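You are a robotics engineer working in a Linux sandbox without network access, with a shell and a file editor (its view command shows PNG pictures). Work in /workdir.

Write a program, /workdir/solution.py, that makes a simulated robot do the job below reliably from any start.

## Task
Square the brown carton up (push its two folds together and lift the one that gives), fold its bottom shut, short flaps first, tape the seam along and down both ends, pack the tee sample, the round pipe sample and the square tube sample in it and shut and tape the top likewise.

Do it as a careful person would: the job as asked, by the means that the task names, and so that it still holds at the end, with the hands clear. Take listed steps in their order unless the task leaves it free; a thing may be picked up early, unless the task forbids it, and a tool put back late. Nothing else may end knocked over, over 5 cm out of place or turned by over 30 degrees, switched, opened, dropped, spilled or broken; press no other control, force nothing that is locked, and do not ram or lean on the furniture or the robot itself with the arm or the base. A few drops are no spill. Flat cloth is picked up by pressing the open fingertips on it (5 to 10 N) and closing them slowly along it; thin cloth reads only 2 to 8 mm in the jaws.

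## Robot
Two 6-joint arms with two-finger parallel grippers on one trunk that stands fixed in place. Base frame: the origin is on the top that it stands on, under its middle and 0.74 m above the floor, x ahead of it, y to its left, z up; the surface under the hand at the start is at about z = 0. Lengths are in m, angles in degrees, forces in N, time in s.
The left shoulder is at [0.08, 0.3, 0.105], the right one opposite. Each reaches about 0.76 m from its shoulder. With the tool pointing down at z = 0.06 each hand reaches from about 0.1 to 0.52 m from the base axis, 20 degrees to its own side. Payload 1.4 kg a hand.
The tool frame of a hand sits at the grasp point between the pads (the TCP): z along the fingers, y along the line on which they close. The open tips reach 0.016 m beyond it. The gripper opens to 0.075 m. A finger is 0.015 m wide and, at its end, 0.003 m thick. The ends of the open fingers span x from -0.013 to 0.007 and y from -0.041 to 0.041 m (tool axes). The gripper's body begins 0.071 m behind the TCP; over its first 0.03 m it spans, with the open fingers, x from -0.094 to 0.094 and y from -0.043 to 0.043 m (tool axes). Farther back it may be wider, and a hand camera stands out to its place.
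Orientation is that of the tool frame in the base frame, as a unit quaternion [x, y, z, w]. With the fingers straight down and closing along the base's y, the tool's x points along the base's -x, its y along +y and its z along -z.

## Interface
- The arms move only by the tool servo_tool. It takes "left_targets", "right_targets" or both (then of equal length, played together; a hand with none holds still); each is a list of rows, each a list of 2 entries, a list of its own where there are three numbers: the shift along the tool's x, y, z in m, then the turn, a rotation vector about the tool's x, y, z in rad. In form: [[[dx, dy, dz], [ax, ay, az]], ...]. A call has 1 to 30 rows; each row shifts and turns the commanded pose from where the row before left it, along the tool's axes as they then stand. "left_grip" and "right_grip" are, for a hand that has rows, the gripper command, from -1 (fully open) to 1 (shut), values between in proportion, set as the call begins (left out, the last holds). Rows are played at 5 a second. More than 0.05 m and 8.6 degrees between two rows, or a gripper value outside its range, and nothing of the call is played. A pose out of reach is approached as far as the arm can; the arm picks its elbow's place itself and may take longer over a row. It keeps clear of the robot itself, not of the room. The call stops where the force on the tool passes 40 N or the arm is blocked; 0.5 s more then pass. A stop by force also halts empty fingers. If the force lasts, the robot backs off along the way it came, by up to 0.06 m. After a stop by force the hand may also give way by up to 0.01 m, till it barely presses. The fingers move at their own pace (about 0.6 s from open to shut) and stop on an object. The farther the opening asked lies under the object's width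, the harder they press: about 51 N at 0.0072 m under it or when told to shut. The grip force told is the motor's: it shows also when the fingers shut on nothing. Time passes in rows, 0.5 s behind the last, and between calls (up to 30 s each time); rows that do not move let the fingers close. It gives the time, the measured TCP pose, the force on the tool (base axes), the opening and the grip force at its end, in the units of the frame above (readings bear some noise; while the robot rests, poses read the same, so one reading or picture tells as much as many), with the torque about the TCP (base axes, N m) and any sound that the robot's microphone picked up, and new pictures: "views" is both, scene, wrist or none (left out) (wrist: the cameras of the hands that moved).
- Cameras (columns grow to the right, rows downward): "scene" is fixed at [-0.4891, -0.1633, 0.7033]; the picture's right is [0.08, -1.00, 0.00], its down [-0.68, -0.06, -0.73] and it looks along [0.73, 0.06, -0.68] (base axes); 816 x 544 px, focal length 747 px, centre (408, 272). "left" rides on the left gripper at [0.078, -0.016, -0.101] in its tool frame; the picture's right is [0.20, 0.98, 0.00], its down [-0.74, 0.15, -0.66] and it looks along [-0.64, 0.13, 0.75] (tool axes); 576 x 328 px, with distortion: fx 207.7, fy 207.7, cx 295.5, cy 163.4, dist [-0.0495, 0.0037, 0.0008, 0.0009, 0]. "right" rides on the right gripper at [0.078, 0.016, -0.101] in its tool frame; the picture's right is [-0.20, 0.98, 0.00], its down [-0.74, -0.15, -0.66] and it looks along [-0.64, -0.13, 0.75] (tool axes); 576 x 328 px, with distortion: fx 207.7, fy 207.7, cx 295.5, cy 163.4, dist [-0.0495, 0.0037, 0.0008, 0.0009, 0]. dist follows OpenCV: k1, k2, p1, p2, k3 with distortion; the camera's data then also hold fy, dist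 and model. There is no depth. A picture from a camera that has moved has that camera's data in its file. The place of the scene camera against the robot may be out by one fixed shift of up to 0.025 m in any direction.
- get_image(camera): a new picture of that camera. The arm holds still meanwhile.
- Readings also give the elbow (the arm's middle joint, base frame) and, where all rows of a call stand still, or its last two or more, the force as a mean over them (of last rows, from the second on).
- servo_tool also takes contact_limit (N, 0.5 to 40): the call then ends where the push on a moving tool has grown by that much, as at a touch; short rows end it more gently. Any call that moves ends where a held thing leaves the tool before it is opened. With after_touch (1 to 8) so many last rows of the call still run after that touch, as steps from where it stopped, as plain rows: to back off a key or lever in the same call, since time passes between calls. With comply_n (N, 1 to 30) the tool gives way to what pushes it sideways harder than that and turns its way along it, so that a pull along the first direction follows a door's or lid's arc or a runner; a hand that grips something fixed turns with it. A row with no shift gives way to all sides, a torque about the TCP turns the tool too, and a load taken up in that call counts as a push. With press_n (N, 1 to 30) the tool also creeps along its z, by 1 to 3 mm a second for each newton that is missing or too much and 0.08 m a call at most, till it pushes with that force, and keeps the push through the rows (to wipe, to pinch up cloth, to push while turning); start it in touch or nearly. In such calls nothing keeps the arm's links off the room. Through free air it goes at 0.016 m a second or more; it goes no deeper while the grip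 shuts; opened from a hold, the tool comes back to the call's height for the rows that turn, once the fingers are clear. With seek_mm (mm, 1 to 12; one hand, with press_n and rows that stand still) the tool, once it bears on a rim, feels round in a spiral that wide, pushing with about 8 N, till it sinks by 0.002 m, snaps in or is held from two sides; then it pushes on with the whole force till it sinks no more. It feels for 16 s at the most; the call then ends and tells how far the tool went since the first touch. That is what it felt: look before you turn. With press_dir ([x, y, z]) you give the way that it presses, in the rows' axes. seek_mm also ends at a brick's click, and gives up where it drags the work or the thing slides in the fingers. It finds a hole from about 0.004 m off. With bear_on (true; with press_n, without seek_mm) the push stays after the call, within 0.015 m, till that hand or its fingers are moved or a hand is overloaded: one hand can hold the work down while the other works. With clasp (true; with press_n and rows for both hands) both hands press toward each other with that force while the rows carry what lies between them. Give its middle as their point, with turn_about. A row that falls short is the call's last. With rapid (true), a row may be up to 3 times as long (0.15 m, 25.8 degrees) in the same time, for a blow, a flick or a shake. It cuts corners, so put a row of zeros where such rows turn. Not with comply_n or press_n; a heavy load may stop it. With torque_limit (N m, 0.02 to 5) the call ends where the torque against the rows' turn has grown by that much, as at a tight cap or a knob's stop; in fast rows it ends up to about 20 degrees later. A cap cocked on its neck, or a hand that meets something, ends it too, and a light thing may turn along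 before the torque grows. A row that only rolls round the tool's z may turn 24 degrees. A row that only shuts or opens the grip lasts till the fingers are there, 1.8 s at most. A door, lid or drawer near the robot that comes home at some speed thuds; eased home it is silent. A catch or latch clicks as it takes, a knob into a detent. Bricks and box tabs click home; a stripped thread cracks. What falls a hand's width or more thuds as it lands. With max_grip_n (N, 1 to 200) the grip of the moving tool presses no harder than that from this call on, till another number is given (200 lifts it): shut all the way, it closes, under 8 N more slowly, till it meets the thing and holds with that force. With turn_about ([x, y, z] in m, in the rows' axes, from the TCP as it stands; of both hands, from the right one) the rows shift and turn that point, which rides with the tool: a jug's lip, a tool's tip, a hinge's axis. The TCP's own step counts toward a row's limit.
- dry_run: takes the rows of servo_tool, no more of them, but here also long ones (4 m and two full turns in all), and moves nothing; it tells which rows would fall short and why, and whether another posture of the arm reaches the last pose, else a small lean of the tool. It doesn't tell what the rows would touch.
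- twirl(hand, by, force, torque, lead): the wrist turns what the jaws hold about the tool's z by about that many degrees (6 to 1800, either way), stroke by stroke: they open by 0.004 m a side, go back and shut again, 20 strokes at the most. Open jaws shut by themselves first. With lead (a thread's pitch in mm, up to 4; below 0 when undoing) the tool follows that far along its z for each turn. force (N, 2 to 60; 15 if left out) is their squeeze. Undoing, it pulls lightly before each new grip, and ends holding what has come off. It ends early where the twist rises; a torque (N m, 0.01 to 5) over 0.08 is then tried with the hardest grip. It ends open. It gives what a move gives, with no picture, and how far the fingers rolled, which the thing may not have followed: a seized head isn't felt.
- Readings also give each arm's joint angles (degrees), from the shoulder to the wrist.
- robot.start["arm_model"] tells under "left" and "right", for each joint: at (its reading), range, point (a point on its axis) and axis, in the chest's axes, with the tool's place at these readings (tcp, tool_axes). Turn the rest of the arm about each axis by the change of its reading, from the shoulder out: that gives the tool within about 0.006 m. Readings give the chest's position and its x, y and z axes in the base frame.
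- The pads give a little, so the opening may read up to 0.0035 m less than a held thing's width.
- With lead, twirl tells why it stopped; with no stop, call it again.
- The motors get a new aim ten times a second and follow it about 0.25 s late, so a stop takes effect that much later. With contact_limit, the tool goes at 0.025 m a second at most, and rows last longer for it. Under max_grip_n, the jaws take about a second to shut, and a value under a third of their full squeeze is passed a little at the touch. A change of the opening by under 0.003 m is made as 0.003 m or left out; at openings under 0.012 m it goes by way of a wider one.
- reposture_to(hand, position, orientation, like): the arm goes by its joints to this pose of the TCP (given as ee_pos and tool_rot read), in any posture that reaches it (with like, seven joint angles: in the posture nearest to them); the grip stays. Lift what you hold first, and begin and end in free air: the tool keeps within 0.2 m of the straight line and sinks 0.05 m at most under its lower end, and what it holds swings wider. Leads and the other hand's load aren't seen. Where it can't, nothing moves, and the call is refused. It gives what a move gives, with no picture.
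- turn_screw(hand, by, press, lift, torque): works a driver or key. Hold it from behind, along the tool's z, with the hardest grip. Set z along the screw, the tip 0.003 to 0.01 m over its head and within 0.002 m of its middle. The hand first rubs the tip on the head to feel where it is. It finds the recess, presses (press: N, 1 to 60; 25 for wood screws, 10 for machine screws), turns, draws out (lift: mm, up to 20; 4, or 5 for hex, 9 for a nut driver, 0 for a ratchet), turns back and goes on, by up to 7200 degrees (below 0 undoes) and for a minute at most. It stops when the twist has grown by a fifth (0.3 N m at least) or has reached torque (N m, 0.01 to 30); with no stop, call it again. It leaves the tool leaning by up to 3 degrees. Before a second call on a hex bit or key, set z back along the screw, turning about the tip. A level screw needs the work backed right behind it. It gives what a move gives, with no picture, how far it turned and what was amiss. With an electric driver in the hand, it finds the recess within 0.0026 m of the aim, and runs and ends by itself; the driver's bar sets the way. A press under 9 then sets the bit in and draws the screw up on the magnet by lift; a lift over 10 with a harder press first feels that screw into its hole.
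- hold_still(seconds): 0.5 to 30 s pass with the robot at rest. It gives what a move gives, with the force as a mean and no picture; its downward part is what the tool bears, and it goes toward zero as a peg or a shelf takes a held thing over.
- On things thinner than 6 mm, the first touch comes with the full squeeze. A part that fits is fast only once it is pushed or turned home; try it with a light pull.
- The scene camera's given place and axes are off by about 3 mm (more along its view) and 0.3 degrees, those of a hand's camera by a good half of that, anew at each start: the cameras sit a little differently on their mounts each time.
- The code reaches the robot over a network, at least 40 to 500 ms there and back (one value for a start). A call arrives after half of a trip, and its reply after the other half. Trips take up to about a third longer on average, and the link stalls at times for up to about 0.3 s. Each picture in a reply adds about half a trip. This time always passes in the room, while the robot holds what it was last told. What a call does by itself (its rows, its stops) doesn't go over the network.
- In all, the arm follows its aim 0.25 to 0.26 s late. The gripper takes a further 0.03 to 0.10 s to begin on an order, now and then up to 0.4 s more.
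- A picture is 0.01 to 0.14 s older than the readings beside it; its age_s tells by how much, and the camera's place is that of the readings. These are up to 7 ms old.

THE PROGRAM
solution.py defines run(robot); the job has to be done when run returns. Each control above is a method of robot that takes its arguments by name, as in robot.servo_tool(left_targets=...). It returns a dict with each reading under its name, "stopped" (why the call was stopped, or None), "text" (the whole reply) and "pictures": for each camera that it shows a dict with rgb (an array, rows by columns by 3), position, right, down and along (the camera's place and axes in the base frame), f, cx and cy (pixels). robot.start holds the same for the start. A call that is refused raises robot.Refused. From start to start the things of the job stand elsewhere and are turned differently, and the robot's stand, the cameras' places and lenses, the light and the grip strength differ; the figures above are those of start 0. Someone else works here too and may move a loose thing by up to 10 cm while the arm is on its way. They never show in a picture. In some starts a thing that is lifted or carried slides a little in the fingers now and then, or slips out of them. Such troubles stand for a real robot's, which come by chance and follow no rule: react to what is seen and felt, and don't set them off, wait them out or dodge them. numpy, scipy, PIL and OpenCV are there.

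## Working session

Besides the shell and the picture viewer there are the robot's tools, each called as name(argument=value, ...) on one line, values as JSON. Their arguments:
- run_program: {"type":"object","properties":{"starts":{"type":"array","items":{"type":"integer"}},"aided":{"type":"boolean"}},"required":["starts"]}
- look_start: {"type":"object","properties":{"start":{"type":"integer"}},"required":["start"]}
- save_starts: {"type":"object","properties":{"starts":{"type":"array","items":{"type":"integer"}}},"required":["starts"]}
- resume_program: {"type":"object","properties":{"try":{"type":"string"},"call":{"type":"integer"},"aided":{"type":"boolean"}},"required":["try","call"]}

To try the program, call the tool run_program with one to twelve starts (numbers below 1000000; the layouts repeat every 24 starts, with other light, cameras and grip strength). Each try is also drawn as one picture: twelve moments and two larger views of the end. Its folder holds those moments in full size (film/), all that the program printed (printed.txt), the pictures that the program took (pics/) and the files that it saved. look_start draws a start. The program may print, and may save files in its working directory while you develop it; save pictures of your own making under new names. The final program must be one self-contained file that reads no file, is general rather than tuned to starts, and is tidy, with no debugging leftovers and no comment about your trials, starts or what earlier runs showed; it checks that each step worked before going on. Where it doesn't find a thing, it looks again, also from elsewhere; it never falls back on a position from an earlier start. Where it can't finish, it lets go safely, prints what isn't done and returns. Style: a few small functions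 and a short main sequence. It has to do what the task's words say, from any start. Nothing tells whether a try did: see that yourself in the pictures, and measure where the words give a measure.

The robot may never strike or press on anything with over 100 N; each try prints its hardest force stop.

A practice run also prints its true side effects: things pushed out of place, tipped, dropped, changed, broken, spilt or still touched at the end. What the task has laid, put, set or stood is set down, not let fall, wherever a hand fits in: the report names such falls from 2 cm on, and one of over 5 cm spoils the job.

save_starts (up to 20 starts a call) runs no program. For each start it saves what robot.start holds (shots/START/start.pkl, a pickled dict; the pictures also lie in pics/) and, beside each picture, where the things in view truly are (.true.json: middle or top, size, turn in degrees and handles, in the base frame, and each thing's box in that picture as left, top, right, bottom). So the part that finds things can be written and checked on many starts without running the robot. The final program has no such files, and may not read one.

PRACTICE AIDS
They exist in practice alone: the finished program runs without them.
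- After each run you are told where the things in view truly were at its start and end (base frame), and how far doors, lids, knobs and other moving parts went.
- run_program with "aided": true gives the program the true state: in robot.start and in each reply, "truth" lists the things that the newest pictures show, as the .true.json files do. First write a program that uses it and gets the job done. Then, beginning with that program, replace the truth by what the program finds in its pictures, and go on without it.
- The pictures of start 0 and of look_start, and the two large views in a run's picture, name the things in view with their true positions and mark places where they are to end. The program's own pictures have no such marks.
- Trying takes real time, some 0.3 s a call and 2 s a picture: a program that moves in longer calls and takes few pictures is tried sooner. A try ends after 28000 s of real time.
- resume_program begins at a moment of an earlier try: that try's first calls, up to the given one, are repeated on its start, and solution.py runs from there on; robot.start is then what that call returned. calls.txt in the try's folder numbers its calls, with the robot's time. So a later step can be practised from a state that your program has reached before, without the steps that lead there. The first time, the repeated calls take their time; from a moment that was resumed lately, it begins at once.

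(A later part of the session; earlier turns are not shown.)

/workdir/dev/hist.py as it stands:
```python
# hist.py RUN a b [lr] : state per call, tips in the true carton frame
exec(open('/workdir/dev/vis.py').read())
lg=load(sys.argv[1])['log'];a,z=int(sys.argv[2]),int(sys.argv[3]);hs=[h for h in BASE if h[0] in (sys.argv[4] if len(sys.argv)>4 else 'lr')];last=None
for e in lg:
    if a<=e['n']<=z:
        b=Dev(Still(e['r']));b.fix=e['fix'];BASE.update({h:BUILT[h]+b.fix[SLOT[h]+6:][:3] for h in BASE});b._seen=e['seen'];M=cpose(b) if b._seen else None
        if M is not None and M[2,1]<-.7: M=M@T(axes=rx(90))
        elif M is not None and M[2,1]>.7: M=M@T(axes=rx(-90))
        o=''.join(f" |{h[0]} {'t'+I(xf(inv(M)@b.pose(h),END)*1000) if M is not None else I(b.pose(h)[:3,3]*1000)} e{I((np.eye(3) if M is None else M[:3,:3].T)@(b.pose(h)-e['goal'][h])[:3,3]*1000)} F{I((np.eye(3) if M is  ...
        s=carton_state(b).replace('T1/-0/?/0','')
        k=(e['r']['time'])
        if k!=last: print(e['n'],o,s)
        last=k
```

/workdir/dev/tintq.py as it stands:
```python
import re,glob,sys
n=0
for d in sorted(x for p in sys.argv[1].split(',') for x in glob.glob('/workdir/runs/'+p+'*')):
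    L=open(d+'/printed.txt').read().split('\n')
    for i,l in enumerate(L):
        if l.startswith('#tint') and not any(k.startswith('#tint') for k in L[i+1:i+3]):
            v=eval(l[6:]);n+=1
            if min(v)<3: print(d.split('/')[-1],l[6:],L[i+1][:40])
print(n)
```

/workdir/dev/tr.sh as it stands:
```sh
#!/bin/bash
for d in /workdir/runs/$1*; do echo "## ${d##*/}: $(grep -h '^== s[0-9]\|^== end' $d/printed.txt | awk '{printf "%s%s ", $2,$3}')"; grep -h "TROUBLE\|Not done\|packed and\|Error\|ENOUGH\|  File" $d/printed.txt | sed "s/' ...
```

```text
truly, at the end (base frame, m): brown carton middle [0.381, -0.166, 0.052], turned -55.0 degrees; brown carton back top flap middle [0.29, -0.237, 0.103], turned to 90.1 degrees (shut 90.0, open 0.0); brown carton back wall middle [0.259, -0.259, 0.052], turned to 92.5 degrees (shut 90.0, open 0.0); brown carton left top flap middle [0.279, -0.151, 0.097], turned to 92.9 degrees (shut 90.0, open 0.0); brown carton left wall middle [0.256, -0.121, 0.052], turned to 87.5 degrees (shut 90.0, open 0.0); brown carton front top flap middle [0.35, -0.187, 0.103], turned to 90.4 degrees (shut 90.0, open 0.0); red tape gun middle [0.465, -0.48, 0.029], turned 48.0 degrees; leaflet middle [0.474, 0.078, 0.133], turned -48.0 degrees
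truly, parts that move: brown carton back top flap turns from 90 (shut) to 0 (open) degrees: 0 at the start, -2.3 to 90.4 on the way, 90.1 at the end; brown carton back wall turns from 90 (shut) to 0 (open) degrees: 178 at the start, 45 to 178 on the way, 92.5 at the end; brown carton front top flap turns from 90 (shut) to 0 (open) degrees: 0 at the start, -1.7 to 90.4 on the way, 90.4 at the end; brown carton back bottom flap turns from 90 (shut) to 0 (open) degrees: 0 at the start, -1.7 to 90.5 on the way, 90 at the end; brown carton left top flap turns from 90 (shut) to 0 (open) degrees: 0 at the start, 0 to 152 on the way, 92.9 at the end; brown carton left wall turns from 90 (shut) to 0 (open) degrees: 2 at the start, 2 to 135 on the way, 87.5 at the end; brown carton front bottom flap turns from 90 (shut) to 0 (open) degrees: 0 at the start, -0.3 to 90.4 on the way, 90 at the end; brown carton left bottom flap turns from 90 (shut) to 0 (open) degrees: 0 at the start, 0 to 157.6 on the way, 89.7 at the end

start 70: the program ran to its end; ended at 1833 s after 1331 calls; force stops 0; side effects: none; picture: runs/098_start70/film.png
truly, at the start (base frame, m): brown carton middle [0.169, -0.023, 0.002], turned -86.0 degrees; tee sample middle [0.478, -0.554, 0.018], turned 84.0 degrees; brown carton inside top [0.125, -0.026, 0.079], turned -86.0 degrees; round pipe sample middle [0.296, -0.379, 0.019], turned -35.0 degrees; square tube sample middle [0.408, -0.726, 0.015], turned 46.0 degrees; brown carton back top flap middle [0.268, -0.166, 0.011], turned to 0.0 degrees (shut 90.0, open 0.0); brown carton back wall middle [0.179, -0.172, 0.011], turned to 178.0 degrees (shut 90.0, open 0.0); leaflet middle [0.48, -0.094, 0.133], turned -106.0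 degrees; brown carton back bottom flap middle [0.091, -0.178, 0.011], turned to 0.0 degrees (shut 90.0, open 0.0); red tape gun middle [0.144, -0.523, 0.029], turned 5.0 degrees; brown carton front top flap middle [0.258, -0.017, 0.002], turned to 0.0 degrees (shut 90.0, open 0.0); brown carton left top flap middle [0.251, 0.018, 0.008], turned to 0.0 degrees (shut 90.0, open 0.0); brown carton left wall middle [0.167, 0.012, 0.008], turned to 2.0 degrees (shut 90.0, open 0.0); brown carton front bottom flap middle [0.08, -0.029, 0.002], turned to 0.0 degrees (shut 90.0, open 0.0); brown carton left bottom flap middle [0.082, 0.007, 0.008], turned to 0.0 degrees (shut 90.0, open 0.0)
truly, at the end (base frame, m): brown carton left top flap middle [0.226, -0.108, 0.097], turned to 93.3 degrees (shut 90.0, open 0.0); red tape gun middle [0.145, -0.532, 0.029], turned 2.0 degrees; brown carton left wall middle [0.23, -0.07, 0.052], turned to 87.5 degrees (shut 90.0, open 0.0); brown carton right wall middle [0.195, -0.291, 0.052], turned to 87.5 degrees (shut 90.0, open 0.0); brown carton back top flap middle [0.174, -0.177, 0.103], turned to 90.2 degrees (shut 90.0, open 0.0); brown carton front top flap middle [0.251, -0.183, 0.103], turned to 90.3 degrees (shut 90.0, open 0.0); brown carton back wall middle [0.136, -0.171, 0.052], turned to 92.5 degrees (shut 90.0, open 0.0); brown carton left bottom flap middle [0.226, -0.108, 0.005], turned to 89.7 degrees (shut 90.0, open 0.0); brown carton back bottom flap middle [0.174, -0.177, 0.002], turned to 90.0 degrees (shut 90.0, open 0.0); leaflet middle [0.466, -0.071, 0.133], turned -112.0 degrees; brown carton front bottom flap middle [0.251, -0.183, 0.002], turned to 90.0 degrees (shut 90.0, open 0.0)
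truly, parts that move: brown carton back top flap turns from 90 (shut) to 0 (open) degrees: 0 at the start, -2.6 to 90.5 on the way, 90.2 at the end; brown carton back wall turns from 90 (shut) to 0 (open) degrees: 178 at the start, 45 to 178 on the way, 92.5 at the end; brown carton back bottom flap turns from 90 (shut) to 0 (open) degrees: 0 at the start, -1.2 to 90.6 on the way, 90 at the end; brown carton front top flap turns from 90 (shut) to 0 (open) degrees: 0 at the start, -1.7 to 90.4 on the way, 90.3 at the end; brown carton left top flap turns from 90 (shut) to 0 (open) degrees: 0 at the start, 0 to 154 on the way, 93.3 at the end; brown carton left wall turns from 90 (shut) to 0 (open) degrees: 2 at the start, 2 to 135 on the way, 87.5 at the end; brown carton front bottom flap turns from 90 (shut) to 0 (open) degrees: 0 at the start, 0 to 90.6 on the way, 90 at the end; brown carton left bottom flap turns from 90 (shut) to 0 (open) degrees: 0 at the start, 0 to 153.8 on the way, 89.7 at the end
```

```bash
cd /workdir; for d in runs/098_*; do echo "== $d"; grep -h "TROUBLE\|Not done\|packed and\|ENOUGH\|Traceback\|#haul\|NOT FOUND" $d/printed.txt | cut -c1-190; done; cat dev/legq.py | head -30
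```

```text
== runs/098_start26
#134 NOT FOUND square tube sample 3v
#137 NOT FOUND square tube sample 3v
TROUBLE #882 the round pipe sample has met something ['<lambda>:2432', 'pack:2423', 'put_in:2403', 'fetch:2392', 'bring_closer:2300', 'put:1425']
#1371 NOT FOUND leaflet 3v
The carton is packed and taped.
== runs/098_start27
#335 NOT FOUND carton 3v
#918 NOT FOUND square tube sample 3v
#921 NOT FOUND square tube sample 3v
#925 NOT FOUND square tube sample 5v
#925 NOT FOUND square tube sample 2v
#928 NOT FOUND square tube sample 7v
#928 NOT FOUND square tube sample 2v
#931 NOT FOUND square tube sample 9v
The carton is packed and taped.
== runs/098_start29
#718 NOT FOUND tee sample 3v
The carton is packed and taped.
== runs/098_start31
The carton is packed and taped.
== runs/098_start32
TROUBLE #802 stopped in row 5 (right hand): the held thing left the tool; the commanded pose is now the measured one ['<lambda>:2432', 'pack:2423', 'put_in:2403', 'fetch:2392', 'bring_closer
#820 NOT FOUND round pipe sample 3v
TROUBLE #1266 the tape gun has slipped ['tape:2132']
The carton is packed and taped.
== runs/098_start36
TROUBLE #697 stopped in row 1 (right hand): the force on the tool passed its limit at 40 N (the readings are from after the stop); the commanded pose is now the measured one ['tape:2127', 'p
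TROUBLE #1110 stopped in row 5 (right hand): the held thing left the tool; the commanded pose is now the measured one ['<lambda>:2432', 'pack:2423', 'put_in:2403', 'fetch:2392', 'bring_close
The carton is packed and taped.
== runs/098_start40
#37 NOT FOUND leaflet 3v
#40 NOT FOUND leaflet 3v
#891 NOT FOUND square tube sample 3v
#1341 NOT FOUND leaflet 3v
#1344 NOT FOUND leaflet 3v
#1347 NOT FOUND leaflet 5v
#1364 NOT FOUND leaflet 3v
#1367 NOT FOUND leaflet 5v
#1367 NOT FOUND leaflet 2v
#1371 NOT FOUND leaflet 7v
The carton is packed and taped.
== runs/098_start41
#729 NOT FOUND tee sample 3v
#737 NOT FOUND tee sample 3v
#740 NOT FOUND tee sample 3v
The carton is packed and taped.
== runs/098_start43
#821 NOT FOUND tee sample 3v
#824 NOT FOUND tee sample 3v
TROUBLE #844 a hand fell short ['<lambda>:2431', 'pack:2423', 'put_in:2403', 'fetch:2392', 'bring_closer:2293', 'pick:1396', 'move:649', 'play:2557']
#876 NOT FOUND tee sample 3v
#879 NOT FOUND tee sample 3v
#1502 NOT FOUND leaflet 3v
#1506 NOT FOUND leaflet 5v
The carton is packed and taped.
== runs/098_start44
#86 NOT FOUND round pipe sample 3v
#89 NOT FOUND round pipe sample 3v
#93 NOT FOUND round pipe sample 5v
#165 NOT FOUND square tube sample 3v
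#933 NOT FOUND square tube sample 3v
TROUBLE #1343 stopped in row 6 (right hand): the held thing left the tool; the commanded pose is now the measured one ['tape:2141', 'put:1424', 'bring:1234', 'travel:803', 'set_out:823', 'pl
The carton is packed and taped.
== runs/098_start47
#38 NOT FOUND leaflet 3v
#41 NOT FOUND leaflet 3v
#44 NOT FOUND leaflet 5v
TROUBLE #53 a hand fell short ['make_room:2342', 'move_leaflet:2200', 'move:649', 'play:2557']
#89 NOT FOUND leaflet 3v
#92 NOT FOUND leaflet 3v
#95 NOT FOUND leaflet 5v
#95 NOT FOUND leaflet 2v
TROUBLE #99 stopped in row 16 (left hand): the held thing left the tool; the commanded pose is now the measured one ['make_room:2342', 'move_leaflet:2195', 'approach:1274', 'see:1250', 'glan
#114 NOT FOUND leaflet 3v
#117 NOT FOUND leaflet 3v
#120 NOT FOUND leaflet 5v
#188 NOT FOUND tee sample 3v
#191 NOT FOUND tee sample 3v
TROUBLE #1321 stopped in row 30 (right hand): the held thing left the tool; the commanded pose is now the measured one ['tape:2141', 'put:1424', 'bring:1234', 'travel:803', 'set_out:823', 'p
#1399 NOT FOUND leaflet 3v
#1402 NOT FOUND leaflet 3v
#1406 NOT FOUND leaflet 5v
#1424 NOT FOUND leaflet 3v
#1431 NOT FOUND tape gun 3v
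The carton is packed and taped.
== runs/098_start70
#801 NOT FOUND round pipe sample 3v
#856 NOT FOUND square tube sample 3v
#860 NOT FOUND square tube sample 5v
The carton is packed and taped.
# legq.py RUN:mark ... rectified pictures of the left and right end after taping
exec(open('/workdir/dev/vis.py').read())
ims=[]
for a in sys.argv[1:]:
    run,mark=a.split(':');lg=load(run);s=lg['marks'][mark];b=revive(s);Q=seam(b.carton);vs=[review(e,b.fix) for e in lg['views'] if s['n']-14<=e[0]<=s['n']]
    col=[]
    for x in (.114,-.114):
        P=xf(Q,grid([x],np.arange(-.08,.08,.001),np.arange(.01,-.11,-.001))).reshape(160,120,3).transpose(1,0,2);n=Q[:3,0]*np.sign(x);c=P[50,80]
        v=max(vs,key=lambda v:(~v.hidden(P[10:70:6,50:110:6].reshape(-1,3))).mean()*(unit(v.pose[:3,3]-c)@n)/norm(v.pose[:3,3]-c)**.3)
        uv=np.float32(v.pixels(P));im=cv2.remap(np.uint8(255*np.clip(v.rgb[:,:,::-1]/255,0,1)**.7),uv[...,0],uv[...,1],1);im=cv2.resize(im,None,fx=1.5,fy=1.5)
        for z in (0,20,40,60): cv2.line(im,(0,int((10+z)*1.5)),(14,int((10+z)*1.5)),(0,255,255),1)
        col.append(im)
    im=np.vstack(col);cv2.putText(im,a[4:].replace('start',''),(60,12),0,.45,(0,255,255),1);ims.append(im)
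tile(ims,6)
```

```bash
cd /workdir && for a in 44:1343 47:1321 32:802 36:1110 36:697 32:1266 26:882 43:844; do s=${a%:*}; n=${a#*:}; echo "== $a"; grep -B7 -A5 "TROUBLE #$n" runs/098_start$s/printed.txt | cut -c1-175 | sed 's/ W[0-9].*C(.*$//'; done
```

```text
== 44:1343
#1328 (126,-61,46,-4,0) ro (118,-4,-54) F (10,0,-4) Y-6 lean1 d(5,1,-4) C(-1,1)-0 rip
#1330 (126,-61,54,-4,0) ro (118,-2,-55) F (9,1,-2) Y-1 lean0 d(6,1,-3) C(-1,1)-0
#1332 (126,-61,60,-4,0) ro (119,-2,-56) F (10,1,-2) Y-3 lean1 d(6,1,-3) C(-1,1)-0 snap
#1334 (152,-61,60,0,0) ro (148,3,-62) F (-7,0,-7) Y6 lean-1 d(4,2,-6) C(-1,1)-0
#1335 (152,45,66,0,0) ro (149,-2,46) F (3,3,-10) Y1 lean-0 d(8,3,-5) C(-1,1)-0
#spot tape gun (402,-412,49) 0.012
   >>#1341 ['heard: thud', 'stopped in row 6 (right hand): the held thing left the tool; the commanded pose is now the measured one']
TROUBLE #1343 stopped in row 6 (right hand): the held thing left the tool; the commanded pose is now the measured one ['tape:2141', 'put:1424', 'bring:1234', 'travel:803', 'se
#1350 find tape gun 3v 0.82 (442,-426,9)  err (1,1)(0)
#1354 find carton 3v 0.84 (321,-205,-52,89,90,90,90,90)  err (0,2)(0,1)
#1357 find carton 3v 0.83 (321,-205,-52,89,67,90,90,90) g2 err (0,2)(0,1)
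#1357 find carton 3v 0.82 (321,-205,-52,89,67,90,90,90) g0 err (0,2)(0,1)
#1357 find carton 3v 0.82 (321,-206,-52,89,67,90,90,90) g0 err (0,2)(0,1)
== 47:1321
#1310 (126,-62,38,-6,1) ro (120,0,-62) F (4,2,1) Y1 lean-0 d(4,0,0) C(0,0)-0 snap, rip
#1311 (126,-62,46,-4,0) ro (120,-2,-59) F (11,0,-4) Y-0 lean-0 d(3,1,-1) C(0,0)-0 rip
#1313 (126,-62,54,-4,0) ro (119,-2,-59) F (9,0,-4) Y-1 lean0 d(3,1,0) C(0,0)-0 snap
#1314 (152,-62,54,0,0) ro (150,-1,-61) F (-7,0,-6) Y3 lean-0 d(-1,1,-3) C(0,0)-0
#1315 (152,45,66,0,0) ro (153,-2,43) F (3,2,-9) Y2 lean0 d(2,3,-2) C(0,0)-0
#spot tape gun (400,-484,49) 0.036
   >>#1319 ['stopped in row 30 (right hand): the held thing left the tool; the commanded pose is now the measured one']
TROUBLE #1321 stopped in row 30 (right hand): the held thing left the tool; the commanded pose is now the measured one ['tape:2141', 'put:1424', 'bring:1234', 'travel:803', 's
#1328 find tape gun 3v 0.75 (446,-487,11)  err (0,0)(1)
#1332 find carton 3v 0.77 (328,-205,-54,86,90,90,90,90)  err (4,2)(-1,-2)
#1335 find carton 3v 0.76 (328,-205,-54,86,90,89,90,89) g0 err (4,1)(-1,-1)
#1335 find carton 3v 0.76 (328,-206,-53,86,90,89,90,89) g0 err (3,1)(0,-1)
#1335 find carton 3v 0.75 (328,-206,-53,86,90,89,90,89) g0 err (3,1)(0,-1)
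== 32:802
#776 set |r p(359,-180,46) e(0,-1,3) a(0,0,0) F(-5,-1,-6) g5
== s7 @781 t1303
#785 find round pipe sample 3v 0.61 (578,-181,-2)  err (-1,2)(85)
#790 find round pipe sample 3v 0.71 (580,-181,-2)  err (1,2)(85)
#grasp round pipe sample (0,69,121,-5) 0.01
#799 grip |r p(580,-179,25) e(0,2,-1) a(0,0,0) F(9,-1,0) g48
   >>#800 ['stopped in row 5 (right hand): the held thing left the tool; the commanded pose is now the measured one']
TROUBLE #802 stopped in row 5 (right hand): the held thing left the tool; the commanded pose is now the measured one ['<lambda>:2432', 'pack:2423', 'put_in:2403', 'fetch:2392'
#809 find round pipe sample 3v 0.65 (574,-191,72)  err (1,-1)(-19)
#813 find carton 3v 0.79 (323,-205,-53,88,-1,0,1,2)  err (1,0)(0,0)
#820 NOT FOUND round pipe sample 3v
#824 find round pipe sample 5v 0.69 (576,-187,50)  err (3,3)(-41)
#829 find round pipe sample 3v 0.73 (575,-191,50)  err (2,-1)(-41)
== 36:1110
#1084 set |r p(350,-415,42) e(1,-1,3) a(0,0,0) F(-1,2,-2) g29
#1089 find square tube sample 3v 0.77 (351,-416,40)  err (0,-1)(0)
#1092 find square tube sample 3v 0.71 (351,-416,40)  err (0,-1)(0)
#1098 find square tube sample 3v 0.83 (350,-414,40)  err (-1,1)(0)
#grasp square tube sample (2,-7,105,1) 0.012
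#1107 grip |r p(347,-412,21) e(-1,2,-1) a(0,0,1) F(0,0,-1) g30
   >>#1108 ['stopped in row 5 (right hand): the held thing left the tool; the commanded pose is now the measured one']
TROUBLE #1110 stopped in row 5 (right hand): the held thing left the tool; the commanded pose is now the measured one ['<lambda>:2432', 'pack:2423', 'put_in:2403', 'fetch:2392
#1117 find square tube sample 3v 0.82 (329,-399,32)  err (0,0)(-1)
#1121 find carton 3v 0.82 (324,-207,-53,87,0,1,0,3)  err (3,0)(-1,0)
#1128 find square tube sample 3v 0.61 (330,-399,33)  err (1,0)(0)
#1133 find square tube sample 3v 0.84 (328,-400,33)  err (-1,-1)(0)
#grasp square tube sample (0,0,97,-2) 0.012
== 36:697
#676 pin |l p(236,-114,113) e(2,1,2) a(0,0,0) F(-5,8,2) g0 |r p(410,-295,112) e(0,3,-2) a(0,1,0) F(7,-8,-1) g0
#677 pin |l p(241,-109,113) e(2,1,2) a(-1,0,0) F(-2,-4,-2) g0 |r p(399,-306,112) e(-1,1,-2) a(0,1,0) F(7,-8,-1) g0
#678 pin |l p(248,-105,113) e(2,1,2) a(-1,0,1) F(-1,-4,-2) g0 |r p(389,-313,112) e(-1,1,-2) a(0,1,0) F(7,-8,-1) g0
#683 find carton 3v 0.87 (324,-211,-53,92,99,53,91,53)  err (1,-1)(0,-1)
#688 find tape gun 3v 0.71 (453,-563,70)  err (-1,-2)(0)
#grasp tape gun (0,0,79,1) 0.006
   >>#695 ['stopped in row 1 (right hand): the force on the tool passed its limit at 40 N (the readings are from after the stop); the commanded pose is now the measured one']
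TROUBLE #697 stopped in row 1 (right hand): the force on the tool passed its limit at 40 N (the readings are from after the stop); the commanded pose is now the measured one [
#704 find carton 3v 0.89 (325,-210,-53,92,99,54,91,54)  err (2,0)(0,-1)
#707 find carton 3v 0.90 (325,-210,-53,92,99,53,91,54) g0 err (2,0)(0,-1)
#707 find carton 3v 0.90 (325,-211,-53,92,99,53,91,54) g0 err (2,-1)(0,-1)
#707 find carton 3v 0.90 (325,-211,-53,92,99,53,91,54) g0 err (2,-1)(0,-1)
#707 find carton 3v 0.90 (325,-211,-53,92,99,53,91,54) g0 err (2,-1)(0,-1)
== 32:1266
#1237 find carton 3v 0.83 (323,-208,-53,87,98,54,96,53) g0 err (0,-1)(0,0)
== s10 @1237 t1998
#1242 find tape gun 3v 0.83 (333,-554,42)  err (-1,-2)(0)
#grasp tape gun (0,0,80,0) 0.012
#1251 grip |r p(297,-609,23) e(-1,0,0) a(0,0,0) F(4,-5,0) g22
#1260 find carton 3v 0.70 (321,-205,-54,88,98,54,96,51)  err (0,-1)(0,0)
#hold 0.19 (3,1,0,0,0,3)
TROUBLE #1266 the tape gun has slipped ['tape:2132']
#spot tape gun (334,-552,43) 0.012
#1280 set |r p(305,-607,23) e(1,0,1) a(0,0,0) F(-9,5,5) g22
#1286 find carton 3v 0.82 (321,-205,-54,88,98,54,96,52)  err (0,0)(0,0)
#1289 find carton 3v 0.84 (321,-205,-54,87,98,53,96,53) g0 err (0,-1)(0,0)
#1289 find carton 3v 0.84 (321,-205,-54,87,98,53,96,53) g0 err (0,-1)(0,0)
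== 26:882
#850 set |r p(353,-180,43) e(0,0,2) a(0,0,0) F(-1,0,-4) g5
== s7 @855 t1306
#859 find round pipe sample 3v 0.73 (560,-285,2)  err (-2,-2)(65)
#864 find round pipe sample 3v 0.74 (560,-282,19)  err (-2,1)(82)
#grasp round pipe sample (0,-67,122,0) 0.009
#873 grip |r p(560,-282,25) e(-1,0,-1) a(0,0,0) F(12,5,0) g47
#spot round pipe sample (250,-430,-57) 0.012
TROUBLE #882 the round pipe sample has met something ['<lambda>:2432', 'pack:2423', 'put_in:2403', 'fetch:2392', 'bring_closer:2300', 'put:1425']
#spot round pipe sample (519,-200,-26) 0.009
#898 set |r p(520,-200,25) e(0,-1,2) a(0,0,0) F(0,0,-3) g47
#905 find carton 3v 0.78 (328,-208,-51,87,0,0,1,3)  err (2,0)(-1,-1)
#912 find round pipe sample 3v 0.67 (522,-204,-29)  err (-2,0)(7)
#917 find round pipe sample 3v 0.75 (522,-203,-30)  err (-2,1)(6)
== 43:844
#821 NOT FOUND tee sample 3v
#824 NOT FOUND tee sample 3v
#828 find tee sample 5v 0.89 (605,-496,47)  err (0,-3)(1)
#833 find tee sample 3v 0.80 (605,-500,46)  err (0,-7)(0)
#grasp tee sample (-1,-28,58,-6) -0.008
#842 grip |r p(601,-501,26) e(-3,-1,1) a(0,1,0) F(7,-2,0) g5
   >>#843 ["right hand out of reach, approached as far as the arm can: row 5 (row 5: the arm can't take that pose from this posture; short by 0.006 m and 0.0 degrees)"]
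TROUBLE #844 a hand fell short ['<lambda>:2431', 'pack:2423', 'put_in:2403', 'fetch:2392', 'bring_closer:2293', 'pick:1396', 'move:649', 'play:2557']
#spot tee sample (596,-453,21) 0.012
#858 set |r p(595,-451,23) e(0,0,0) a(0,0,0) F(2,-1,6) g5
#864 find carton 3v 0.79 (326,-205,-54,87,-1,0,1,2)  err (1,-3)(-1,0)
#871 find tee sample 3v 0.55 (610,-363,-50)  err (13,86)(-71)
#876 NOT FOUND tee sample 3v
```

```bash
cd /workdir && python3 dev/legq.py $(for s in 26 27 29 31 32 36 40 41 43 44 47 70; do echo 098_start$s:s11; done) && cp viz/a.png viz/top.png && python3 dev/legq.py $(for s in 26 27 29 31 32 36 40 41 43 44 47 70; do echo 098_start$s:s5; done) && cp viz/a.png viz/bot.png; dev/tr.sh 098 2>/dev/null | head -0; python3 dev/tintq.py 098 2>&1 | tail -26 | cut -c1-170
```

```text
098_start40 (3,2,3,4,6,6,7,7,6,6,6,7,7,7,7,7,7,6,7,7,7,7,7,7,7) == s5 @682 t1063 W87.4 B94/94/90/90 T?/-
098_start70 (6,5,5,6,2,6,7,8,7,7,7,6,6,6,6,5,4,3,3,4,4,7,8,8,8) == s5 @682 t960 W87.5 B93/95/90/90 T6/?/
24
```

View /workdir/viz/top.png

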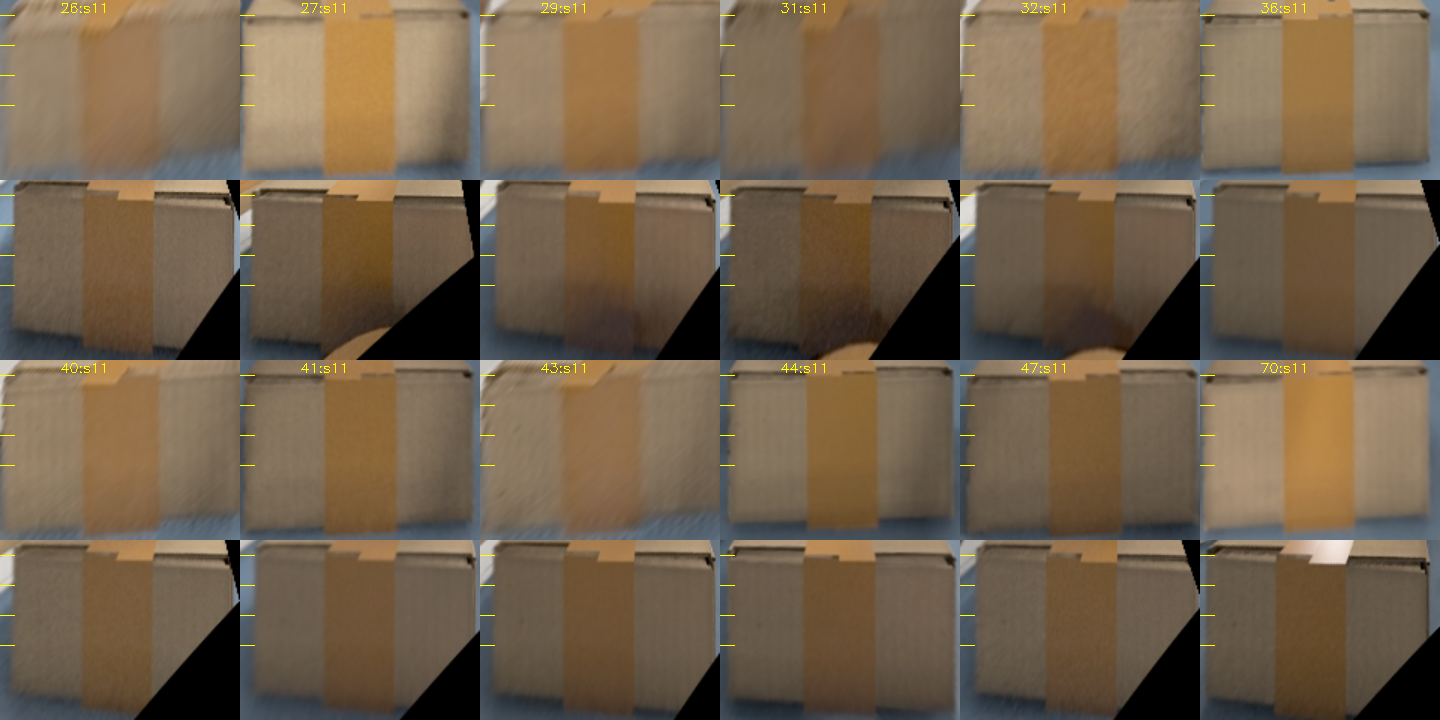

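View /workdir/viz/bot.png

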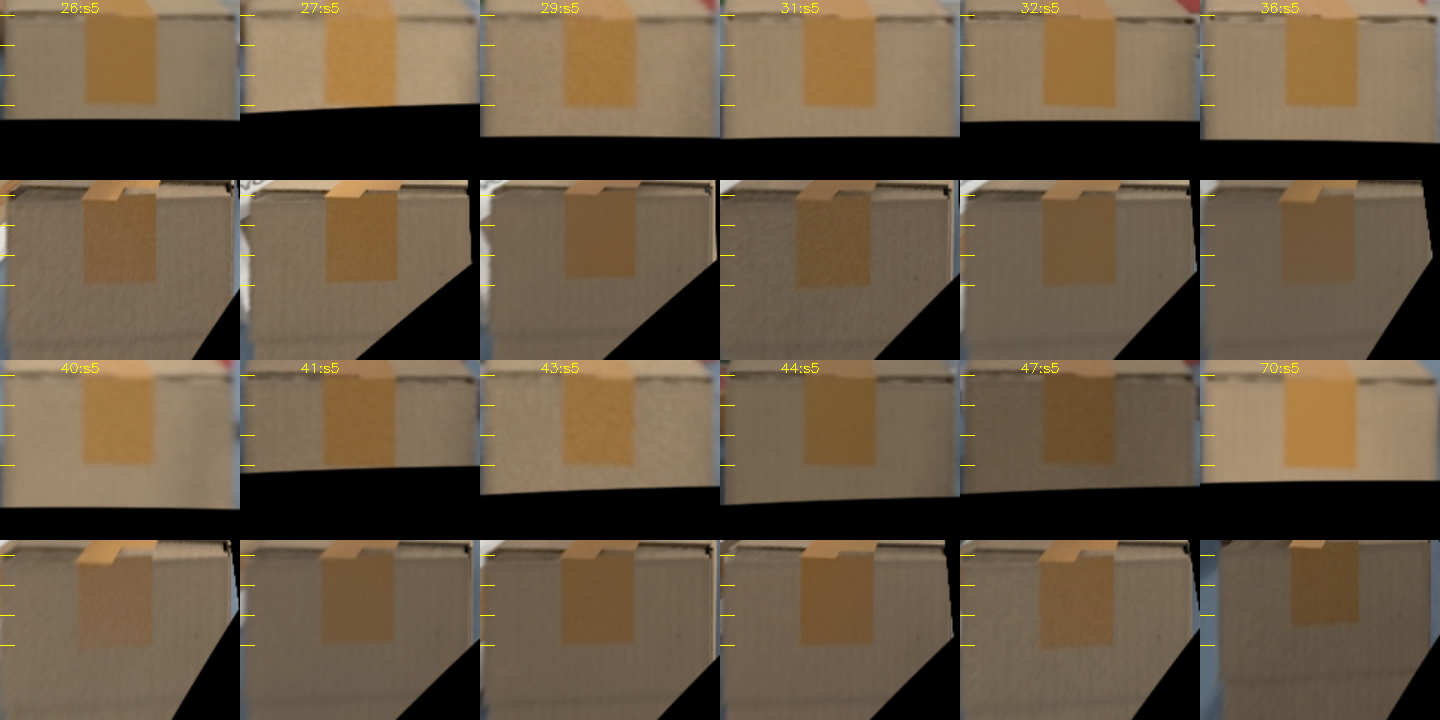

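```bash
cd /workdir && python3 dev/hist.py 098_start36 688 697 r | cut -c1-190; echo; python3 dev/hist.py 098_start26 874 884 r | cut -c1-190; echo; sed -n '/== s0/,/== leaflet/p' runs/098_start47/printed.txt | cut -c1-200 | sed 's/ W[0-9].*C(.*$//'
```

```text
688  |r t(405,-152,-64) e(-3,-2,-4) F(-13,-3,-3) g60 W87.4 B93/95/53/53 T1/?/-0/1 C(323,-210,127)(-53,0,-90)
689  |r t(406,-154,-92) e(-3,-3,-8) F(-16,-3,-5) g60 W87.4 B93/95/53/53 T1/?/-0/1 C(323,-210,127)(-53,0,-90)
690  |r t(410,-152,-83) e(0,-1,1) F(-14,-4,-4) g60 W87.4 B93/95/53/53 T1/?/-0/1 C(323,-210,127)(-53,0,-90)
691  |r t(410,-150,-81) e(1,0,3) F(-15,-4,-4) g60 W87.4 B93/95/53/53 T1/?/-0/1 C(323,-210,127)(-53,0,-90)
692  |r t(403,-152,-95) e(-6,-1,-11) F(0,-1,2) g60 W87.4 B93/95/53/53 T1/?/-0/1 C(323,-210,127)(-53,0,-90)
693  |r t(410,-154,-123) e(0,-1,-3) F(-16,-3,-3) g60 W87.4 B93/95/53/53 T1/?/-0/1 C(323,-210,127)(-53,0,-90)
694  |r t(411,-153,-118) e(1,1,2) F(-17,-2,-2) g60 W87.4 B93/95/53/53 T1/?/-0/1 C(323,-210,127)(-53,0,-90)
695  |r t(405,-153,-124) e(-4,0,-4) F(9,1,4) g60 W87.4 B93/95/53/53 T1/?/-0/1 C(323,-210,127)(-53,0,-90)
696  |r t(405,-153,-124) e(-4,0,-4) F(8,2,4) g60 W87.4 B93/95/53/53 T1/?/-0/1 C(323,-210,127)(-53,0,-90)
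697  |r t(405,-153,-124) e(0,0,0) F(-5,-1,0) g60 W87.4 B93/95/53/53 T1/?/-0/1 C(323,-210,127)(-53,0,-90)

874  |r t(200,145,9) e(1,-2,-7) F(1,0,-6) g47 W87.5 B90/?/90/90 T4/-0/0/1 C(321,-206,53)(-53,0,90)
875  |r t(168,139,10) e(-1,-4,-7) F(3,14,-1) g47 W87.5 B90/?/90/90 T4/-0/0/1 C(321,-206,52)(-53,0,90)
876  |r t(189,-272,128) e(42,-75,104) F(0,-1,1) g47 W87.5 B90/?/90/90 T4/-0/0/1 C(321,-206,52)(-53,0,90)
877  |r t(144,-194,20) e(-1,1,-1) F(2,0,1) g47 W87.5 B90/?/90/90 T4/-0/0/1 C(321,-206,52)(-53,0,90)
878  |r t(148,-184,-3) e(13,18,16) F(0,-2,8) g47 W87.5 B90/?/90/90 T4/-0/0/3 C(325,-208,53)(-51,0,90)
879  |r t(148,-185,-5) e(15,18,14) F(0,-1,9) g47 W87.5 B90/?/90/90 T4/-0/0/3 C(326,-208,52)(-50,0,90)
880  |r t(148,-185,-6) e(15,18,13) F(0,-5,14) g47 W87.5 B90/?/90/90 T4/-0/0/3 C(326,-208,52)(-50,0,90)
882  |r t(147,-187,-8) e(14,16,11) F(0,-9,14) g47 W87.5 B90/?/90/90 T4/-0/0/3 C(326,-208,52)(-50,0,90)
883  |r t(147,-187,-8) e(13,16,11) F(0,-7,15) g47 W87.5 B90/?/90/90 T4/-0/0/3 C(326,-208,53)(-50,0,90)
884  |r t(134,-181,31) e(1,2,-7) F(2,-2,-6) g47 W87.5 B90/?/90/90 T4/-0/0/1 C(326,-208,53)(-50,0,90)

== s0 @32 t74
#leaflet left 0 (447,7,-47,198,28) -0.002
   dry every row is in reach
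#38 NOT FOUND leaflet 3v
#41 NOT FOUND leaflet 3v
#44 NOT FOUND leaflet 5v
#44 find leaflet 2v 0.37 (328,10,-57)  err (1,2)(0)
#leaflet left 0 (472,-5,-37,192,28) -0.02
! room #44 left -0.006
   dry left hand would fall short: row 1, 2 (row 1: the arm would meet the robot's body; short by 0.004 m and 1.0 degrees; no clear posture reaches the last pose from here; it does with the tool turne
   dry left hand would fall short: row 1, 2 (row 1: the arm would meet the robot's body; short by 0.004 m and 1.0 degrees; no clear posture reaches the last pose from here; it does with the tool turne
   dry left hand would fall short: row 1, 2 (row 1: the arm would meet the robot's body; short by 0.004 m and 1.0 degrees; no clear posture reaches the last pose from here; it does with the tool turne
   dry left hand would fall short: row 2 (row 2: the arm would meet the robot's body; short by 0.003 m and 0.0 degrees; no clear posture reaches the last pose from here; it does with the tool turned b
! room #50 left -0.005
   >>#52 ["left hand out of reach, approached as far as the arm can: row 1 (row 1: the arm would meet the robot's body; short by 0.004 m and 0.0 degrees)"]
TROUBLE #53 a hand fell short ['make_room:2342', 'move_leaflet:2200', 'move:649', 'play:2557']
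! reach left (30,-33,118,103,63,83) -14.9 4 5
   dry left hand would fall short: row 3 (row 3: the arm would meet the robot's body; short by 0.004 m and 0.0 degrees; no clear posture reaches the last pose from here; it does with the tool turned b
#65 find carton 3v 0.76 (144,-198,-52,2,0,0,0,-1) g0 err (1,-2)(0,0)
#leaflet left 0 (400,50,-40,195,28) -0.017
! reach left (-32,-47,102,77,38,23) -0.2 4 22
! room #68 left -0.005
   dry left hand would fall short: row 21, 22 (row 21: the arm would meet the robot's body; short by 0.005 m and 6.0 degrees; no clear posture reaches the last pose from here; it does with the tool tu
   dry left hand would fall short: row 21, 22 (row 21: the arm would meet the robot's body; short by 0.004 m and 5.0 degrees; no clear posture reaches the last pose from here; it does with the tool tu
   dry left hand would fall short: row 21, 22 (row 21: the arm would meet the robot's body; short by 0.003 m and 4.0 degrees; no clear posture reaches the last pose from here; it does with the tool tu
   >>#73 ["left hand out of reach, approached as far as the arm can: row 22 (row 22: the arm would meet the robot's body; short by 0.003 m and 4.0 degrees)"]
! room #75 left -0.005
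   dry left hand would fall short: row 2 (row 2: the arm would meet the robot's body; short by 0.004 m and 1.0 degrees; no clear posture reaches the last pose from here; it does with the tool turned b
   dry left hand would fall short: row 2 (row 2: the arm would meet the robot's body; short by 0.003 m and 1.0 degrees; no clear posture reaches the last pose from here; it does with the tool turned b
   dry left hand would fall short: row 2 (row 2: the arm would meet the robot's body; short by 0.003 m and 1.0 degrees; no clear posture reaches the last pose from here; it does with the tool turned b
#83 find leaflet 3v 0.35 (404,-55,-46)  err (77,-63)(11)
#leaflet left 0 (444,31,-46,174,15) 0.021
#89 NOT FOUND leaflet 3v
#92 NOT FOUND leaflet 3v
#95 NOT FOUND leaflet 5v
#95 NOT FOUND leaflet 2v
   >>#97 ['stopped in row 16 (left hand): the held thing left the tool; the commanded pose is now the measured one']
TROUBLE #99 stopped in row 16 (left hand): the held thing left the tool; the commanded pose is now the measured one ['make_room:2342', 'move_leaflet:2195', 'approach:1274', 'see:1250', 'glance:1084', 
#106 find carton 3v 0.78 (140,-208,-51,3,0,0,0,0) g0 err (-2,-2)(0,1)
#leaflet left 0 (438,42,-45,176,16) 0.023
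#114 NOT FOUND leaflet 3v
#117 NOT FOUND leaflet 3v
#120 NOT FOUND leaflet 5v
#120 find leaflet 2v 0.40 (399,31,-7)  err (9,4)(0)
#leaflet left 0 (431,47,-43,192,19) 0.021
#127 find leaflet 3v 0.30 (396,30,-7)  err (6,3)(0)
#134 edge |l p(196,44,172) e(0,-5,3) a(-2,0,-1) F(-5,-4,3) g3
! room #134 left -0.02
#135 slid |l p(282,180,170) e(-2,-2,1) a(-1,2,1) F(-2,-6,-2) g3
#141 find leaflet 3v 0.38 (422,49,-43)  err (-2,2)(0)
== leaflet @141 t222
```

```bash
cd /workdir && cat dev/vw.py dev/vis.py | head -60; python3 dev/vw.py 098_start47 "[36,37,38,81,82,83]"
```

```text
# vw.py RUN call,call.. : montage of the raw views of those calls
import sys,pickle,glob,cv2,numpy as np
lg=pickle.load(open(sorted(glob.glob('/workdir/runs/'+sys.argv[1]+'*'))[0]+'/log.pkl','rb'));ns=eval('list('+sys.argv[2]+')' if 'range' in sys.argv[2] else sys.argv[2]+',')
ims=[]
for n,name,p,_ in lg['views']:
    if n in ns:
        im=cv2.imdecode(p['rgb'],1)[...,::-1].copy()
        if name=='scene': im=cv2.resize(im[60:470,150:816] if len(sys.argv)<4 else im,(576,328),interpolation=cv2.INTER_AREA)
        cv2.putText(im,f'{n} {name}',(4,14),0,.5,(0,255,255),1);ims.append(im)
c=2 if len(ims)in(2,4) else 3
while len(ims)%c: ims.append(ims[0]*0)
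cv2.imwrite('/workdir/viz/a.png',np.vstack([np.hstack(ims[i:i+c]) for i in range(0,len(ims),c)]))
exec(open('/workdir/dev/lib.py').read())
exec(open('/workdir/dev/harness.py').read())
class Still:
    def __init__(s,r): s.start=r
def load(run): return pickle.load(open(sorted(glob.glob(f'/workdir/runs/{run}*'))[0]+'/log.pkl','rb'))
def revive(snap,fix=None):
    b=Dev(Still(snap['r']),dict(snap));b._seen=snap['seen']
    if fix is not None: b.fix=fix
    return b
def review(e,fix=None,tints=None):
    n,name,p,snap=e;b=revive(snap,fix)
    if tints: b.tints=tints
    v=Job.view(b,name,dict(p,rgb=cv2.imdecode(p['rgb'],1)));v.n=n;return v
PAL=np.uint8([(200,100,0),(60,120,170),(0,160,255),(0,0,255),(0,255,0),(220,220,220)])
def draw(v,things,zoom=1,crop=False):
    im=np.uint8(255*np.clip(v.rgb[:,:,::-1]/255,0,1)**.8).copy();im[v.robot<9]=im[v.robot<9]*.7
    im=cv2.resize(im,None,fx=zoom,fy=zoom,interpolation=cv2.INTER_CUBIC)
    for t in things:
        keep,mine,uv,out=outline(v,t.shapes,t.poses(t.x))
        if len(keep):
            off,ok=borders(v,uv,out,mine,4)
            for p,o,k in zip(uv,off,ok): cv2.circle(im,tuple(np.int32(((p+.5)*zoom-.5)*8)),10,(0,255,0) if k and abs(o)<2 else (0,0,255),-1,16,3)
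    if crop: t=things[0];c=v.pixels(marks(t.shapes,t.poses(t.x)).mean(0))*zoom;im=cv2.getRectSubPix(im,crop,(int(c[0]),int(c[1])))
    cv2.putText(im,f'{v.n}{v.name[0]}',(3,16),0,.6,(0,255,255),2);return imTraceback (most recent call last):
  File "/workdir/dev/vw.py", line 12, in <module>
    cv2.imwrite('/workdir/viz/a.png',np.vstack([np.hstack(ims[i:i+c]) for i in range(0,len(ims),c)]))
                                     ~~~~~~~~~^^^^^^^^^^^^^^^^^^^^^^^^^^^^^^^^^^^^^^^^^^^^^^^^^^^^^^
    return _nx.concatenate(arrs, 0, dtype=dtype, casting=casting)
           ~~~~~~~~~~~~~~~^^^^^^^^^^^^^^^^^^^^^^^^^^^^^^^^^^^^^^^
ValueError: need at least one array to concatenate
```

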